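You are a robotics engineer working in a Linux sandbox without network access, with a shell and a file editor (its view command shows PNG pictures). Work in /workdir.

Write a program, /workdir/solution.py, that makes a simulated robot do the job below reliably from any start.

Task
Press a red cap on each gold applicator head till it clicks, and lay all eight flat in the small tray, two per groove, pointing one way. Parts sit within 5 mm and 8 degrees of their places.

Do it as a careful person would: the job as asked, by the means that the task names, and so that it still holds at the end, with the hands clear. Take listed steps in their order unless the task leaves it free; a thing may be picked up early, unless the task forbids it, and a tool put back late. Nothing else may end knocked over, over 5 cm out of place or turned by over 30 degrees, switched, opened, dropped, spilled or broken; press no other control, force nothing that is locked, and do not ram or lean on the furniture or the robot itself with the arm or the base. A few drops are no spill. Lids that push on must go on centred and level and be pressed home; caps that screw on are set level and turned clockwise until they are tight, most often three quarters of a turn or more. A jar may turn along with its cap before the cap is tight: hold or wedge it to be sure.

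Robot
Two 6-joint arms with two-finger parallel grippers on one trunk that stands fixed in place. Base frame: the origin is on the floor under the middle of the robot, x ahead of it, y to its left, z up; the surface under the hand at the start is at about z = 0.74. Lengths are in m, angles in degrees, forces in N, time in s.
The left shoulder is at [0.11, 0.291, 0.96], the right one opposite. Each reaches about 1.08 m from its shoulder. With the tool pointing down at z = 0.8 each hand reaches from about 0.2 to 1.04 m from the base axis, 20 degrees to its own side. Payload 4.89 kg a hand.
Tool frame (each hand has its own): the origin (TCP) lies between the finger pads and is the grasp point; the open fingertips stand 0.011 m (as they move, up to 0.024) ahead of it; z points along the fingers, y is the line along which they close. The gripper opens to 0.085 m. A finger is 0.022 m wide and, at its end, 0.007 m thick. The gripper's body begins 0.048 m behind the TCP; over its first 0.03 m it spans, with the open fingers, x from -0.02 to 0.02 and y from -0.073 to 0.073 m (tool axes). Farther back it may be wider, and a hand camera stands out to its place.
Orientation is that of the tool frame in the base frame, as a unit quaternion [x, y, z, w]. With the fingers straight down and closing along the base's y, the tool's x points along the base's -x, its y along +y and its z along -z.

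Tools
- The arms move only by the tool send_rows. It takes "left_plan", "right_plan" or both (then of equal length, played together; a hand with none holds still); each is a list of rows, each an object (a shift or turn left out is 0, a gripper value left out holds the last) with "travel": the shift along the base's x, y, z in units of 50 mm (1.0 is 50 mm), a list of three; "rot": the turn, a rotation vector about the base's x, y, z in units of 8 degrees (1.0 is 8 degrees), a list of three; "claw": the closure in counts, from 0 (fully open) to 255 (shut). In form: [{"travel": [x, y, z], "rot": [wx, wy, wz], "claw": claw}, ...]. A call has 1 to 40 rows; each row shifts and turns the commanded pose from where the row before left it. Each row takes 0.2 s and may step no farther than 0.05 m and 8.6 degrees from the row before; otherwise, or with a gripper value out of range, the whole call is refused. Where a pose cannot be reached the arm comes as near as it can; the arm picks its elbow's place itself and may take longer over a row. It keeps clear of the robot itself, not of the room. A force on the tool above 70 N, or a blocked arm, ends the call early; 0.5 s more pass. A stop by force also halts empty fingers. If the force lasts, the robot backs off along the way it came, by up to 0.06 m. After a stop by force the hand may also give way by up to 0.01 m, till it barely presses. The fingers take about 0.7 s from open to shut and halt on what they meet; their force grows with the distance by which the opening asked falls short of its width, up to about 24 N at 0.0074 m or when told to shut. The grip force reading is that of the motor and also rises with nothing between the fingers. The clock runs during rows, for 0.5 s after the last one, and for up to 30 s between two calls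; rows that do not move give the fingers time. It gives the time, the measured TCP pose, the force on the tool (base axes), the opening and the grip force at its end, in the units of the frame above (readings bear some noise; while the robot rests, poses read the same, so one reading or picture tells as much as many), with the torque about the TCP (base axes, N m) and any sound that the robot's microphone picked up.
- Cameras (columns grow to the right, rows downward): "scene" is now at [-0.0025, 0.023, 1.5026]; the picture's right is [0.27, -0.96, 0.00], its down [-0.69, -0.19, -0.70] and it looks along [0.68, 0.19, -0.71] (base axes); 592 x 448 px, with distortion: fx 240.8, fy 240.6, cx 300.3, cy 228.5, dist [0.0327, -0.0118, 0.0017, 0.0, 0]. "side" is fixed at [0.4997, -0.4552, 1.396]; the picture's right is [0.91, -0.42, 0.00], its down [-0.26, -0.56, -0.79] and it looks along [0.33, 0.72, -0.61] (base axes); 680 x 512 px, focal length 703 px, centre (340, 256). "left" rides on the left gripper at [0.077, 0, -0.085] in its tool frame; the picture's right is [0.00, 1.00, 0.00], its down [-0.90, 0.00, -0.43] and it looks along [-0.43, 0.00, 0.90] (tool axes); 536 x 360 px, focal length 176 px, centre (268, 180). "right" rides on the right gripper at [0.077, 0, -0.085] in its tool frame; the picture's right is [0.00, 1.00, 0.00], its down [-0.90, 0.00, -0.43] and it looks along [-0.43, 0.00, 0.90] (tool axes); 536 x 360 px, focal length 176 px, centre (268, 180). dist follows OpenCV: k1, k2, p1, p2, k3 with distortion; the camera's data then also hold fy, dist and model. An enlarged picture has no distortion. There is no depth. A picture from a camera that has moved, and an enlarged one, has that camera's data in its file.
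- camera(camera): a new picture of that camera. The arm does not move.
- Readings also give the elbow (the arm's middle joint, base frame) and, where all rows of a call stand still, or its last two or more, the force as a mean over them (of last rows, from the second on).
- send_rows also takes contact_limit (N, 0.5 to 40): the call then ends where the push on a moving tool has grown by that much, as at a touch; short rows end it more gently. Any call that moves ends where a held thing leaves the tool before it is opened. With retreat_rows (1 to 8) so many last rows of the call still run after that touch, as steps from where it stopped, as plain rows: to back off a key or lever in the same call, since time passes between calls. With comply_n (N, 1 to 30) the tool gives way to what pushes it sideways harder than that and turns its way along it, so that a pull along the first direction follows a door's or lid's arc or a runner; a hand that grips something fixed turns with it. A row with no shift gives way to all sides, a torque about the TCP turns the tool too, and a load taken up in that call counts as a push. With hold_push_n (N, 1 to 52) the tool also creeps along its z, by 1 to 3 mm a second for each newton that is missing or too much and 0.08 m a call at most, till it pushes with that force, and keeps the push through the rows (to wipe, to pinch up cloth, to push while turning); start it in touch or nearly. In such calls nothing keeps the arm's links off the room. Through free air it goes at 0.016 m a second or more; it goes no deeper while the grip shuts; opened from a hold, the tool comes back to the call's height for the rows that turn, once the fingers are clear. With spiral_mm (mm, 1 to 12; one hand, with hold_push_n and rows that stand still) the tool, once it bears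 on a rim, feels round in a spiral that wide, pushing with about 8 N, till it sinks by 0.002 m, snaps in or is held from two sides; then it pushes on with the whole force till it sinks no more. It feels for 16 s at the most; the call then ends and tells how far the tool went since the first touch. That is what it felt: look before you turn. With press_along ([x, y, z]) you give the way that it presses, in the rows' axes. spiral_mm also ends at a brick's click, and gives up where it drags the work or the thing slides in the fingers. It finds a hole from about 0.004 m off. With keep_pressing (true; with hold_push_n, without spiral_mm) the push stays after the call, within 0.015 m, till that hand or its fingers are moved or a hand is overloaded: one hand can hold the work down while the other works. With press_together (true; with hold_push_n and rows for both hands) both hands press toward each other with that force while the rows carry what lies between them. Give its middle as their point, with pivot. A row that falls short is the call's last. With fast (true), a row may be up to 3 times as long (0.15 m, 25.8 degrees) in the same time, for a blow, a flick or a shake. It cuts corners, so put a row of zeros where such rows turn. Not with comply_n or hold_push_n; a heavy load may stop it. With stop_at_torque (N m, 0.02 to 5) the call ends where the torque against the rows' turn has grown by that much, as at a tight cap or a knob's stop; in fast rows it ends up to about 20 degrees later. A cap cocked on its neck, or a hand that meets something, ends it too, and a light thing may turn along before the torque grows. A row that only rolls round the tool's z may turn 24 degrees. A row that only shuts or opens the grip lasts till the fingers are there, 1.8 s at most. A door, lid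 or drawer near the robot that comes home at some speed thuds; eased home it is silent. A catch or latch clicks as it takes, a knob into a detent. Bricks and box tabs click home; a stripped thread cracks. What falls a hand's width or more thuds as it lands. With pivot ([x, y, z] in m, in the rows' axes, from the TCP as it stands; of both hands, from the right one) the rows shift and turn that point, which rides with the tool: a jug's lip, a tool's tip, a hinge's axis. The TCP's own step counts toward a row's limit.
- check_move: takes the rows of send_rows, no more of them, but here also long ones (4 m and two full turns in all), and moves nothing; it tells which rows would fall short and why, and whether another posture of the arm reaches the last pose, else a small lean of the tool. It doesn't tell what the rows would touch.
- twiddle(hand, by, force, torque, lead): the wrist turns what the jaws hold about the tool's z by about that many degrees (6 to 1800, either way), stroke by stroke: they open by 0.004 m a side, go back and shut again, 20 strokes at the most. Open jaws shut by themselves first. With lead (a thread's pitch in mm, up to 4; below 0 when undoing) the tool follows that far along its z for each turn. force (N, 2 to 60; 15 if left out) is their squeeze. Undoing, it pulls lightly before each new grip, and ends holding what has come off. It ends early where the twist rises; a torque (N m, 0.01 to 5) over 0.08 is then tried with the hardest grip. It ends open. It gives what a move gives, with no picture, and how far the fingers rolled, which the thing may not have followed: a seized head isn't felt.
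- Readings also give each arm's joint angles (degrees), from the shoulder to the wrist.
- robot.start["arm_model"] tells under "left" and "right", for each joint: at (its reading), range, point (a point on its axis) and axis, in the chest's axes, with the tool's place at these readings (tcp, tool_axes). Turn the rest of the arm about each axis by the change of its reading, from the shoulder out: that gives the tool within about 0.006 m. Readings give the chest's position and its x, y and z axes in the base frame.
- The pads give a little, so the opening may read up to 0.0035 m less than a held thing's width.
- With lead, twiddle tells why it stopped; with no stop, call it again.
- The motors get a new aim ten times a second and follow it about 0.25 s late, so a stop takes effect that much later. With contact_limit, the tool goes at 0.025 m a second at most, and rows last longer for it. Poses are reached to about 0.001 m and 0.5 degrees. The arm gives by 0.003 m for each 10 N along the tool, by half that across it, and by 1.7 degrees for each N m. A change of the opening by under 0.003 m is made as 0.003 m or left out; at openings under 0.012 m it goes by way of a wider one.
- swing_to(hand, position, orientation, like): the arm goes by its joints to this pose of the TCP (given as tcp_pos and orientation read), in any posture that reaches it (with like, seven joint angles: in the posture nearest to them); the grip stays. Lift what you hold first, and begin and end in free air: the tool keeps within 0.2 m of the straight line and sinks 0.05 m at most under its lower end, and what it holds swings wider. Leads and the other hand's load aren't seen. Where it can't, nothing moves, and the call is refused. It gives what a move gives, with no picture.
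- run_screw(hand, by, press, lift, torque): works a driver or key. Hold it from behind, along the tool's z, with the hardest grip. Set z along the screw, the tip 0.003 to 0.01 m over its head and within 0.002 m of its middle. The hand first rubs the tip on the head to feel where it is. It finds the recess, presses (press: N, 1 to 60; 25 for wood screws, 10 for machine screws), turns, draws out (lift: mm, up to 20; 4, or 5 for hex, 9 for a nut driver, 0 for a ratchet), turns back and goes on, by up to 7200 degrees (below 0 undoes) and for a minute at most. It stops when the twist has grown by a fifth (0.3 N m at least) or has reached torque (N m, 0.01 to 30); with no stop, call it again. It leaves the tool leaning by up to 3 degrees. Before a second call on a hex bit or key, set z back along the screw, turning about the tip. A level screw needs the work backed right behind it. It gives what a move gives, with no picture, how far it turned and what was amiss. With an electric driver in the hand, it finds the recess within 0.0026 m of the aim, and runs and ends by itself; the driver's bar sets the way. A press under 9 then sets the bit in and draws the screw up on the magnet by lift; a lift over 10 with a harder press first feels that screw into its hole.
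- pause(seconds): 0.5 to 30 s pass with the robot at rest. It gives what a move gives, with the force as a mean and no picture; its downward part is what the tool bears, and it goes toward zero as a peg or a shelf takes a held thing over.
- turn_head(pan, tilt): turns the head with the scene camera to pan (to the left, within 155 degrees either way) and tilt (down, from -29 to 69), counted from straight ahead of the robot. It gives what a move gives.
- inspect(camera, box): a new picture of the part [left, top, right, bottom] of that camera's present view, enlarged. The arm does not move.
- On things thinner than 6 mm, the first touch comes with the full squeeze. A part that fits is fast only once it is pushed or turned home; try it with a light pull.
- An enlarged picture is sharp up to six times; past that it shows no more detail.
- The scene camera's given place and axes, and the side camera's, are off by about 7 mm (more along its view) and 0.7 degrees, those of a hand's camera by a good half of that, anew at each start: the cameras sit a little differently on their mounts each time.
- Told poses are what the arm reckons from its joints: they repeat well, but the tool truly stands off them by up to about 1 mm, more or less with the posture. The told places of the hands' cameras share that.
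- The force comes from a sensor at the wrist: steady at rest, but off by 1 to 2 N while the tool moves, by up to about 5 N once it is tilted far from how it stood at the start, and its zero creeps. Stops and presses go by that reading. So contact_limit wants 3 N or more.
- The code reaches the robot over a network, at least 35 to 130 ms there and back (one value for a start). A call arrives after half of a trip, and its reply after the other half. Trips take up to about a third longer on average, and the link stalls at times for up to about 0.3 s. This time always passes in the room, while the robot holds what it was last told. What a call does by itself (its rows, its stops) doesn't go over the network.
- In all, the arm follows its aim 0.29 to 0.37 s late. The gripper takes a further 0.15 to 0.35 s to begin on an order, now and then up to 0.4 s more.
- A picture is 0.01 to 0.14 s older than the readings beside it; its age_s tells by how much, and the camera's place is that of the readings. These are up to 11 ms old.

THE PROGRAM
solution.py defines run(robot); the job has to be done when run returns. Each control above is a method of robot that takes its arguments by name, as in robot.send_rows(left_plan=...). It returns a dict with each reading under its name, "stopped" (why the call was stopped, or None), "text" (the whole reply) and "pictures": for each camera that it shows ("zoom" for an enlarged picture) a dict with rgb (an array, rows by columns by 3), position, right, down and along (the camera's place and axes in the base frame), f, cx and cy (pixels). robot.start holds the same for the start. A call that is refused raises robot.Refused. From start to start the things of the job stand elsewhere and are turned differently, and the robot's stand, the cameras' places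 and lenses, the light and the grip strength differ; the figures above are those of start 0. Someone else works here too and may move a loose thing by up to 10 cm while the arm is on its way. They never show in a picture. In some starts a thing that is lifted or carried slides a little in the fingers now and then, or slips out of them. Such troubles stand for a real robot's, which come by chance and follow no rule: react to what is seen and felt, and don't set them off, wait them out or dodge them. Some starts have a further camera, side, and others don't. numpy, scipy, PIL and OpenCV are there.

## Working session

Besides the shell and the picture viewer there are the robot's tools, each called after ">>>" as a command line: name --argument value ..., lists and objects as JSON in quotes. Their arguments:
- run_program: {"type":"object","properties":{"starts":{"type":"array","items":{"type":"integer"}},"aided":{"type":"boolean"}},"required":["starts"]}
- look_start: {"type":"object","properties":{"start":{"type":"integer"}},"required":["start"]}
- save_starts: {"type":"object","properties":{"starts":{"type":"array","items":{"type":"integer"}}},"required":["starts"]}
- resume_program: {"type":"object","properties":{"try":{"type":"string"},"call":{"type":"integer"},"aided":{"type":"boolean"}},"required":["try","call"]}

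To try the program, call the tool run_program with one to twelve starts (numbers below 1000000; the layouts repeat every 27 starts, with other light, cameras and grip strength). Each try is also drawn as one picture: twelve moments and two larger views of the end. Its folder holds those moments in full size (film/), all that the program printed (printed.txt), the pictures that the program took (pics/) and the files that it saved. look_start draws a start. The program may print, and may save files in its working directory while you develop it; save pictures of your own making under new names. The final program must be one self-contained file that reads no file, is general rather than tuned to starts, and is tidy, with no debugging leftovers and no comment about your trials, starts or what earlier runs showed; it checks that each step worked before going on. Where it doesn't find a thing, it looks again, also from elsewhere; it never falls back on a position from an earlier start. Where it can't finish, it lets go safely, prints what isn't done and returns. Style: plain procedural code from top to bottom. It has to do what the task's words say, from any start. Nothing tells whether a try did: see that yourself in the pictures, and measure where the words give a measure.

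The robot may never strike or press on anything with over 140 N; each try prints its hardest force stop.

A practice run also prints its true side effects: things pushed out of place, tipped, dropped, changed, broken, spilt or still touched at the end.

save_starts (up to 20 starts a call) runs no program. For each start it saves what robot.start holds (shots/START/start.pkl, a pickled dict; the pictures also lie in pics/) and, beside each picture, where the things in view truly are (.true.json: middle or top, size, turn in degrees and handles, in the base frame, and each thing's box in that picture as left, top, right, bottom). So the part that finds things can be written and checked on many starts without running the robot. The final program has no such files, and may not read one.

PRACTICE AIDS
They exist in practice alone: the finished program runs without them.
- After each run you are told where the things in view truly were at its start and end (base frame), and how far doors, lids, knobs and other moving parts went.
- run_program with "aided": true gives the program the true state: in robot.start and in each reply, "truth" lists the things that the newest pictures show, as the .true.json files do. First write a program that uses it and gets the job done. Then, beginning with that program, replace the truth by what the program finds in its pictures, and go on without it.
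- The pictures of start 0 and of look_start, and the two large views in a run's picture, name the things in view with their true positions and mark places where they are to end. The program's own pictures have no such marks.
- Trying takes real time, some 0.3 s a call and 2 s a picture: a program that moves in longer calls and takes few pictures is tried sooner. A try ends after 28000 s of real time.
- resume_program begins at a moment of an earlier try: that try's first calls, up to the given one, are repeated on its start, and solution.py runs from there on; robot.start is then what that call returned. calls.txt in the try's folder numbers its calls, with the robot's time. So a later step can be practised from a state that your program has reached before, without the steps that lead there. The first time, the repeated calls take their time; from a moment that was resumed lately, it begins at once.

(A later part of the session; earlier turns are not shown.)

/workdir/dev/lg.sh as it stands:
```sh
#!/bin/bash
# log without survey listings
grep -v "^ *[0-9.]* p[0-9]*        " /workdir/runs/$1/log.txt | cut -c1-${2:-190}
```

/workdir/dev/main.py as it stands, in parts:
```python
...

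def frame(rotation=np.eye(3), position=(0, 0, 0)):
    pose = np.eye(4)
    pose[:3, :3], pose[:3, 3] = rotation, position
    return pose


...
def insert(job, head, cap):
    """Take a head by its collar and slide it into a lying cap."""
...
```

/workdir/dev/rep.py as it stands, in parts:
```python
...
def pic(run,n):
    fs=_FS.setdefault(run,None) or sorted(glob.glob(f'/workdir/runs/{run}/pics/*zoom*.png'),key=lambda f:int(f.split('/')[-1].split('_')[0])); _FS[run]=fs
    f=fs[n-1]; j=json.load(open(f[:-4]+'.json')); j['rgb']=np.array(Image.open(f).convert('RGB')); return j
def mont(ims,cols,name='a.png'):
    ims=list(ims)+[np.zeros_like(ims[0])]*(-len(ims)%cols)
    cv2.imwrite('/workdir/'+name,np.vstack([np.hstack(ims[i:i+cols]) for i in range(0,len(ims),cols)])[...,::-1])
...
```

```bash
cd /workdir; python3 - <<'E'
import sys; sys.path.insert(0,'dev')
from rep import *
ims=[]
for n in (15,23,29,123,126,136,139,149,150,98,101,105):
    j=pic('028_start608',n); im=cv2.resize(j['rgb'],(536,360)); cv2.putText(im,str(n),(5,25),0,0.9,(0,255,0),2); ims.append(im)
    print(n,np.round(j['position'],3),np.round(j['along'],2))
mont(ims,3)
E
bash dev/lg.sh 029_start608 190 | sed -n 1,40p; sed -n 60,70p runs/028_start608/calls.txt
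```

```text
15 [0.6  0.19 1.16] [ 0.    0.43 -0.9 ]
23 [0.72 0.25 0.85] [ 0.68 -0.   -0.73]
29 [0.6  0.19 1.16] [ 0.    0.43 -0.9 ]
123 [0.72 0.28 0.85] [ 0.67 -0.08 -0.73]
126 [0.6  0.19 1.16] [ 0.    0.43 -0.9 ]
136 [0.73 0.3  0.85] [ 0.65 -0.18 -0.73]
139 [0.6  0.19 1.16] [ 0.01  0.43 -0.9 ]
149 [0.75 0.28 0.9 ] [ 0.43 -0.   -0.9 ]
150 [0.75 0.28 0.9 ] [ 0.44 -0.   -0.9 ]
98 [0.61 0.07 0.88] [-0.19  0.39 -0.9 ]
101 [0.6  0.19 1.16] [ 0.01  0.43 -0.9 ]
105 [0.62 0.07 0.88] [-0.2   0.37 -0.91]
   6.4 p001 seek tray[614.5 265.2 740. ] yaw 6.1 up 1.00 out 0.0 err 0.63
  14.9 p001    descend missing 7.5 err [-0.1  0.1  7.5] F [0.4, -0.4, 0.8]
  14.9 p001 table 739.5
  37.6 p009 calibrated [-0.24, -8.37, -1.87, -0.05, 0.07, 0.1] tray[604.6 266.1 739.5] yaw 6.1 up 1.00 out 0.0 err inf cpu 0.9
  54.0 p020 SURVEY tray[604.6 265.9 739.5] yaw 6.1 up 1.00 out 0.0 err 0.16 wall [  0. 100.] 0.732 {'head': 8, 'cap': 8, 'pair': 0} cpu 7.6
  54.0 p020 MOVE_ASIDE cap[688.  248.3 751.5] yaw -83.9 up 1.00 out 0.0 err 0.18 groove
  57.7 p021   examine cap[688.4 248.3 751.5] yaw -83.9 up 1.00 out 0.0 err 0.31 groove moved [ 0.4 -0.   0. ] 0.0   TRUE-est [ 0.6 -0.3  0.5] dyaw -0.1 tilt 90 (est 90)
  57.7 p021   grasp cost 16.6 open 47.5 lean [-0.5  5. ] roll 9 room 77 q7 8.7
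  60.8 p021    descend missing -0.5 err [ 0.3 -0.6 -0.5] F [0.1, 0.2, 1.1]
  62.7 p021    gap asked 36.5 got 42.4 force 16.2
  69.5 p021    descend missing 2.3 err [-0.1  0.7  2.3] F [0.0, 0.0, 1.1]
  70.8 p021    gap asked 54.4 got 54.0 force 0.1
  70.8 p021   put cap[772.  216.  748.5] yaw -83.6 up 1.00 out 0.0 err 0.31
  70.8 p021 CHECK_CAP cap[772.  216.  748.5] yaw -83.6 up 1.00 out 0.0 err 0.31 table
  74.7 p022   examine cap[771.1 217.4 748.5] yaw -83.8 up 1.00 out 0.0 err 0.09 table moved [-0.9  1.4  0. ] 0.3 mouth  TRUE-est [ 0.9 -0.4  0.5] dyaw -0.2 tilt 90 (est 90)
  74.7 p022 MOVE_ASIDE head[830.1 252.7 746.3] yaw 119.2 up 0.99 out 0.0 err 0.15 table
  78.9 p023   examine head[830.7 253.2 746.3] yaw 119.2 up 0.99 out 0.0 err 0.11 table moved [0.5 0.5 0. ] 0.0   TRUE-est [ 0.3 -0.2  0.7] dyaw -0.2 tilt 99 (est 99)
  78.9 p023   grasp cost 22.5 open 73.0 lean [ -0.1 -17.3] roll 3 room 26 q7 2.8
  82.9 p023    descend missing -0.2 err [ 0.  -0.3 -0.2] F [1.0, -0.8, -0.1]
  84.2 p023    gap asked 38.5 got 47.1 force 22.4
  91.5 p023    descend missing 2.1 err [ 0.1 -0.2  2.1] F [1.1, -0.5, 0.1]
  92.8 p023    gap asked 59.1 got 59.3 force 0.1
  92.8 p023   put head[700.  120.  746.3] yaw 90.2 up 0.99 out 0.0 err 0.11
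  92.8 p023 INSERT head[769.2 105.1 746.3] yaw 114.9 up 0.99 out 0.0 err 0.19 table
  96.3 p024   examine head[769.3 105.5 746.3] yaw 114.8 up 0.99 out 0.0 err 0.11 table moved [0.1 0.4 0. ] 0.0   TRUE-est [ 0.7 -0.5  0.7] dyaw 0.2 tilt 99 (est 99)
  96.3 p024   grasp cost 0.4 open 45.0 lean [-4.5 -2.1] roll -51 room 23 q7 -51.1
  99.9 p024    descend missing -0.1 err [-0.4  0.6 -0.1] F [0.5, -0.2, 0.6]
 101.3 p024    gap asked 25.5 got 31.2 force 17.1
 107.2 p025   hold head slide [-0.6 -0.9  0. ] turn [-0. -0. -0.] errs [0.15, 0.12]  TRUE-est [ 1.1 -0.4  1.1] dyaw -0.9 tilt 89 (est 90)
 107.2 p026   examine cap[771.1 217.1 748.5] yaw -83.6 up 1.00 out 0.0 err 0.08 table moved [ 0.  -0.3  0. ] 0.3 mouth  TRUE-est [ 0.9 -0.1  0.5] dyaw -0.4 tilt 90 (est 90)
 112.5 p026    descend missing 4.6 err [ 0.5 -0.5  4.6] F [0.3, 0.0, 1.0]
 117.1 p026    gap asked 41.2 got 41.2 force 0.0
 117.1 p026 SQUEEZE pair[771.3 215.6 748.5] yaw -83.6 up 1.00 out 4.0 err inf table
 121.0 p027   examine pair[771.5 213.9 748.5] yaw -86.1 up 1.00 out 7.6 err 0.15 table moved [ 0.2 -1.8  0. ] 2.5   TRUE-est [-0.  -0.1  0.5] dyaw 0.1 tilt 90 (est 90)
 121.0 p027   grasp cost 0.0 open 71.6 lean [ 0. -0.] roll 10 room 56 q7 11.7
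 122.7 p027    gap asked 71.6 got 71.2 force 0.0
 126.2 p027    descend missing -0.2 err [-0.1  0.3 -0.2] F [0.7, -0.2, 0.4]
 127.9 p027    send None ['heard: snap']
 127.9 p027    gap asked 0.0 got 50.3 force 27.6
 129.2 p027    gap asked 62.3 got 62.9 force 0.2
60 98.2 s inspect
61 100.9 s send_rows
62 101.0 s inspect
63 101.2 s inspect
64 104.9 s send_rows
65 105.0 s inspect
66 108.2 s send_rows
67 108.3 s inspect
68 113.6 s send_rows
69 113.7 s inspect
70 117.1 s send_rows
```

View /workdir/a.png

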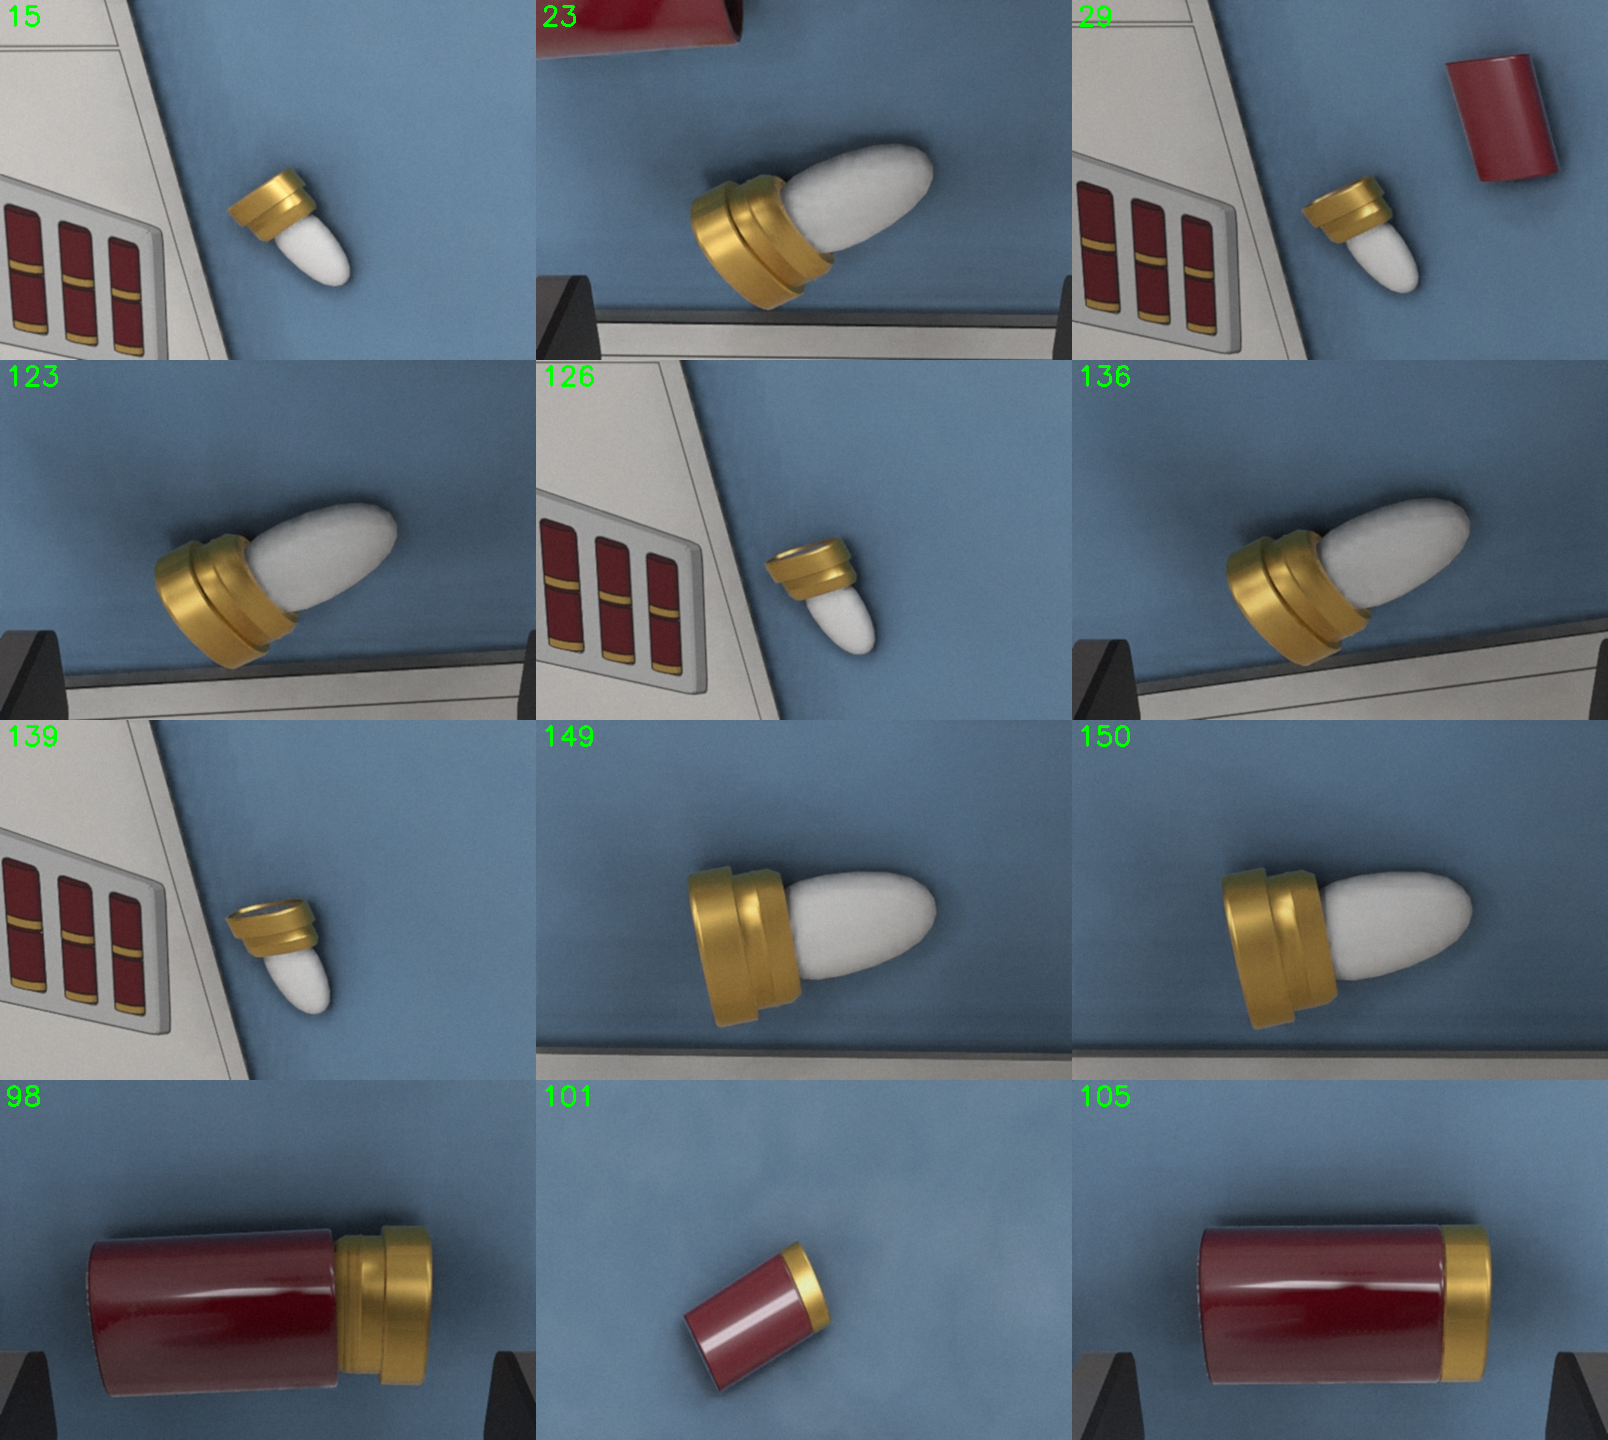

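```bash
cd /workdir && md5sum dev/main.py && sed -n 1,330p dev/main.py
```

```text
79ff3ed133bb5a4b6b43ab976f420c41  dev/main.py
"""Press a red cap on each of eight gold heads and lay them in the grooved tray.

The left arm does the work, guided by its hand camera. For each part it lifts a cap
out of its groove onto the table, slides a head into it, squeezes the two end to end
till they click, and lays them in an emptied groove. Every step is checked; after a
hitch the table is surveyed anew and the work goes on from what is seen.

Lengths are in m and angles in degrees; outline errors are in mm. Poses are 4x4
matrices. A part's frame sits in its middle, with x toward the tip or closed end,
y across its width and z through its thickness.
"""
import itertools
from types import SimpleNamespace

import cv2
import numpy as np
from scipy import ndimage
from scipy.optimize import least_squares, linear_sum_assignment
from scipy.spatial.transform import Rotation

COUNT = 8
LENGTH = {'head': 0.044, 'cap': 0.042, 'pair': 0.050}
WIDTH, THICKNESS = 0.031, 0.018
TRAY_HALF, TRAY_HEIGHT, GROOVE_FLOOR = np.array([0.1135, 0.0705]), 0.014, 0.003
GROOVES, SLOT = np.array([-0.081, -0.027, 0.027, 0.081]), 0.0263
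OPEN = 0.0853
CELL = 0.004
GRID = np.stack(np.meshgrid(np.arange(0.1, 1.4, CELL), np.arange(-0.6, 1.1, CELL), indexing='ij'), -1)
ON_PLANE, SLIDING, TIPPING, ANY_WAY = [0, 1, 5], [0, 1], [0, 1, 2, 4], [0, 1, 2, 3, 4, 5]
GOOD_FIT, POOR_FIT = 0.6, 1.1
MAX_STEPS, MAX_HITCHES = 160, 40
# A failed check raises the first; a picture with no usable outline may raise the others.
HITCHES = (RuntimeError, ValueError, cv2.error)


# ---------------------------------------------------------------- geometry

def frame(rotation=np.eye(3), position=(0, 0, 0)):
    pose = np.eye(4)
    pose[:3, :3], pose[:3, 3] = rotation, position
    return pose


def shift(x=0.0, y=0.0, z=0.0):
    return frame(position=(x, y, z))


def spin(vector):
    return frame(cv2.Rodrigues(np.radians(np.asarray(vector, float)))[0])


def turn(x=0.0, y=0.0, z=0.0):
    return spin((x, y, z))


def turn_between(first, second):
    return Rotation.from_matrix(second[:3, :3] @ first[:3, :3].T).as_rotvec(degrees=True)


def apply(pose, points):
    return np.asarray(points) @ pose[:3, :3].T + pose[:3, 3]


def inv(pose):
    return frame(pose[:3, :3].T, -pose[:3, 3] @ pose[:3, :3])


def norm(vector):
    return np.linalg.norm(vector, axis=-1)


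def wrap(angle, period=360):
    return (angle + period / 2) % period - period / 2


def yaw_of(pose):
    return np.degrees(np.arctan2(pose[1, 0], pose[0, 0]))


def lean_of(tool):
    """The turn that takes a tool pointing straight down to this tool's slant."""
    axis = np.array([tool[1, 2], -tool[0, 2], 0])
    return axis / max(norm(axis), 1e-9) * np.degrees(np.arccos(np.clip(-tool[2, 2], -1, 1)))


def pointing_down(position, yaw, pitch=0.0):
    return shift(*position) @ turn(z=yaw) @ turn(y=180 + pitch)


def corners(*ranges):
    return np.array(list(itertools.product(*ranges)), float)


def cells(points):
    index = np.round((np.asarray(points)[..., :2] - GRID[0, 0]) / CELL).astype(int)
    return tuple(np.moveaxis(np.clip(index, 0, np.array(GRID.shape[:2]) - 1), -1, 0))


# ---------------------------------------------------------------- shapes

def ovals(sections, power):
    """Points round oval sections, each given as (place, width, thickness) in mm."""
    angle = np.radians(np.arange(0, 360, 15))
    y, z = (np.sign(c) * np.abs(c) ** (2 / power) / 2 for c in (np.cos(angle), np.sin(angle)))
    return np.concatenate([np.c_[np.full(len(y), x), w * y, t * z] for x, w, t in sections]) / 1000


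def tray_rim(inset, height):
    angle = np.radians([0, 30, 60, 90])
    arc = TRAY_HALF - 0.007 + (0.007 - inset) * np.c_[np.cos(angle), np.sin(angle)]
    return np.concatenate([np.c_[arc * signs, np.full(4, height)] for signs in corners((-1, 1), (-1, 1))])


CAP = ovals([(-x, 30, 17) for x in (0, 14, 28, 42)], 2.6)
COLLAR = ovals([(0, 31, 18), (7.7, 31, 18)], 2.2)
NECK = ovals([(7.7, 27.3, 15.6), (13, 27.3, 15.6), (16, 25.5, 13.9)], 2.2)
TIP = ovals([(16, 19.6, 11.5), (23, 20.7, 12.1), (29.3, 20, 11.7), (34.5, 18, 10.5), (38.7, 14.8, 8.7),
             (41.5, 11, 6.5), (43.2, 6.9, 4), (44, 0, 0)], 2)
TRAY = np.r_[tray_rim(0, 0), tray_rim(0.0008, 0.0124)]


def new_part(kind, pose, out=0.0):
    """A head, a cap, the tray, or a pair whose head stands `out` short of home."""
    return SimpleNamespace(kind=kind, pose=pose, out=out, error=np.inf, mouth_known=False, clicked=False)


def besides(parts, *skipped):
    return [part for part in parts if not any(part is other for other in skipped)]


def length(part):
    return LENGTH[part.kind] + part.out


def pieces(part):
    """The part's convex pieces in the base frame, by colour."""
    if part.kind == 'tray':
        return {'white': [apply(part.pose, TRAY)]}
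    base, end = (part.pose @ shift(sign * length(part) / 2) for sign in (-1, 1))
    found = {}
    if part.kind != 'head':
        found['red'] = [apply(end, CAP)]
    if part.kind != 'cap':
        found['gold'] = [apply(base, COLLAR), apply(base, NECK)]
    if part.kind == 'head':
        found['white'] = [apply(base, TIP)]
    return found


def points_of(part):
    return np.concatenate([piece for group in pieces(part).values() for piece in group])


def lying(kind):
    """How a part lies on a level surface; a bare head rests on its collar and tip."""
    return shift(z=0.0068) @ turn(y=8.7) if kind == 'head' else shift(z=THICKNESS / 2)


def resting(kind):
    """All the ways a part can rest on a level surface: flat, on its narrow side, on end."""
    narrow = shift(z=0.012) @ turn(y=14) if kind == 'head' else shift(z=WIDTH / 2)
    ends = (-90, 90) if kind == 'pair' else (-90,)
    return [lying(kind), narrow @ turn(x=90)] + [shift(z=LENGTH[kind] / 2) @ turn(y=end) for end in ends]


def fingertip(gap):
    """How far the fingertips stand ahead of the TCP at this opening."""
    return np.sqrt(0.05715 ** 2 - (gap / 2 - 0.0055) ** 2) - 0.033


def tip_corners(gap, widest=None):
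    half = (widest or gap) / 2 + 0.007
    return corners((-0.011, 0.011), (-half, -gap / 2, gap / 2, half), [fingertip(gap)])


def hand_boxes(gap):
    """Fingertips, fingers, links, body and camera as boxes in the tool frame."""
    half, tip = gap / 2, fingertip(gap)
    return np.array([[(-0.011, -half - 0.007, tip - 0.006), (0.011, half + 0.007, tip)],
                     [(-0.011, -half - 0.013, tip - 0.038), (0.011, half + 0.013, tip - 0.006)],
                     [(-0.020, -half - 0.032, -0.060), (0.020, half + 0.032, tip - 0.038)],
                     [(-0.045, -0.073, -0.200), (0.045, 0.073, -0.060)],
                     [(0.045, -0.030, -0.125), (0.105, 0.030, -0.065)]])


HAND = np.concatenate([corners(*box.T) for box in hand_boxes(0.06)])


# ---------------------------------------------------------------- where things lie

def over_tray(job, points, margin=0.0):
    return (np.abs(apply(inv(job.tray.pose), points)[..., :2]) < TRAY_HALF + margin).all(-1)


def settled(job):
    """The parts that lie flat in the grooves."""
    return [part for part in job.parts if state_of(job, part) in ('groove', 'placed')]


def groove_of(job, part):
    return int(np.argmin(np.abs(GROOVES - (inv(job.tray.pose) @ part.pose)[0, 3])))


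def in_groove(job, groove):
    return [part for part in job.parts if over_tray(job, part.pose[:3, 3]) and groove_of(job, part) == groove]


def slot_pose(job, groove, along):
    """A finished part in a groove, its gold end toward the tray's left."""
    return job.tray.pose @ shift(GROOVES[groove], along, GROOVE_FLOOR) @ turn(z=-90) @ lying('pair')


def state_of(job, part):
    """'table' or 'groove' where it lies flat there, 'placed' when done, else 'astray'."""
    local = inv(job.tray.pose) @ part.pose @ inv(lying(part.kind))
    x, y, z = local[:3, 3]
    if local[2, 2] < np.cos(np.radians(7)):
        return 'astray'
    if not over_tray(job, part.pose[:3, 3]):
        return 'table' if abs(z) < 0.003 else 'astray'
    if (np.abs(GROOVES - x).min() > 0.0045 or abs(y) > 0.037 or abs(z - GROOVE_FLOOR) > 0.003
            or abs(wrap(yaw_of(local) + 90, 180)) > 7 or part.kind == 'head'):
        return 'astray'
    if part.kind == 'cap' or part.out > 0.004 or abs(wrap(yaw_of(local) + 90)) > 7:
        return 'groove'
    # The first part in a groove also has to leave room for the second.
    tolerance = 0.005 if len(in_groove(job, groove_of(job, part))) > 1 else 0.0035
    return 'placed' if abs(abs(y) - SLOT) < tolerance else 'groove'


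def sunk_in_tray(job, part):
    """Whether its pose would put a part inside the tray's rim or ridges."""
    points = points_of(part)
    x, y, z = apply(inv(job.tray.pose), points).T
    grooved = (np.abs(x[:, None] - GROOVES).min(1) < 0.021) & (np.abs(y) < 0.061)
    return bool((over_tray(job, points, -0.002) & ~grooved & (z < TRAY_HEIGHT / 2)).any())


def free_space(job, *skipped):
    """For each cell of the table, the distance to the nearest thing or edge."""
    free = job.bare.astype(np.uint8)
    for part in besides(job.parts, *skipped) + [job.tray]:
        cv2.fillConvexPoly(free, cv2.convexHull(np.c_[cells(points_of(part))[::-1]].astype(np.int32)), 0)
    return cv2.distanceTransform(free, cv2.DIST_L2, 5) * CELL


def lane_width(space, places, yaw):
    """The free half-width along the lane that capping a head there takes up."""
    along = np.outer([-0.06, -0.03, 0, 0.025], turn(z=yaw)[:2, 0])
    return space[cells(np.asarray(places)[..., None, :2] + along)].min(-1)


def obstacles(job, part):
    """Points on the low things round a part."""
    found = [points_of(other) for other in besides(job.parts, part)] + [job.clutter]
    if not over_tray(job, part.pose[:3, 3], 0.005):
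        top = corners(*(np.linspace(-half, half, 40) for half in TRAY_HALF), [TRAY_HEIGHT])
        found.append(apply(job.tray.pose, top))
    found = np.concatenate(found)
    return found[norm(found[:, :2] - part.pose[:2, 3]) < 0.12]


def clearance(tool, gap, points):
    """How far the hand stays from these points; below zero where it would hit one."""
    boxes = hand_boxes(gap)
    local = apply(inv(tool), points)[:, None]
    beyond = np.maximum(boxes[:, 0] - local, local - boxes[:, 1])
    return (norm(np.maximum(beyond, 0)) + np.minimum(beyond.max(-1), 0)).min(initial=1.0)


def arm_posture(job, tool):
    """The forearm's end and the roll of the last joint for a pose of the tool."""
    wrist = tool[:3, 3] - 0.242 * tool[:3, 2]
    offset = wrist[:2] - job.shoulder[:2]
    heading = np.arctan2(offset[1], offset[0]) + np.arcsin(min(1.0, 0.134 / norm(offset)))
    side = np.array([-np.sin(heading), np.cos(heading), 0])
    link = np.cross(tool[:3, 2], side)
    link /= norm(link)
    return wrist - 0.1 * link + 0.127 * side, np.degrees(np.arctan2(-link @ tool[:3, 1], -link @ tool[:3, 0]))


def room(job, tool):
    """What is left to the arm's limits, the wall and tall things; below zero it won't do."""
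    forearm, roll = arm_posture(job, tool)
    reach = norm(forearm - job.shoulder)
    hand = apply(tool, HAND)
    height = hand[:, 2] - job.table
    normal, wall = job.wall
    tall = np.where(height < 0.31, 0.2 * height + job.to_tall[cells(hand)], 1.0)
    return min(0.814 - reach, reach - 0.17, (169 - abs(roll)) * 0.003, wall - forearm[:2] @ normal - 0.072,
               wall - (hand[:, :2] @ normal).max() - 0.015, tall.min() - 0.012, height[-8:].min() - 0.03)


# ---------------------------------------------------------------- moving

def tool_pose(job):
    return frame(Rotation.from_quat(job.reading['left_orientation']).as_matrix(), job.reading['left_tcp_pos'])


def finger_gap(job):
    return job.reading['left_finger_gap']


def claw_for(gap):
    return float(np.clip((OPEN - gap) / 0.000333, 0, 255))


def rows_between(start, goal, step):
    offset, angle = goal[:3, 3] - start[:3, 3], turn_between(start, goal)
    count = max(1, int(np.ceil(max(norm(offset) / step, norm(angle) / 8.3))))
    return [{'travel': (offset / count / 0.05).tolist(), 'rot': (angle / count / 8).tolist()} for _ in range(count)]


def send(job, rows, **options):
    """Play rows; True if they ended at a touch that contact_limit asked to stop for."""
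    for first in range(0, len(rows), 40):
        job.reading = job.robot.send_rows(left_plan=rows[first:first + 40], **options)
        stopped = job.reading['stopped']
        if job.held and finger_gap(job) < job.held.asked + 0.001:
            job.held = None
            raise RuntimeError('the part slipped out of the fingers')
        if stopped and (not options or 'left the tool' in stopped or 'blocked' in stopped):
            raise RuntimeError(stopped)
        if stopped:
            return True
    return False


def set_gap(job, gap):
    send(job, [{'claw': claw_for(gap)}])
```

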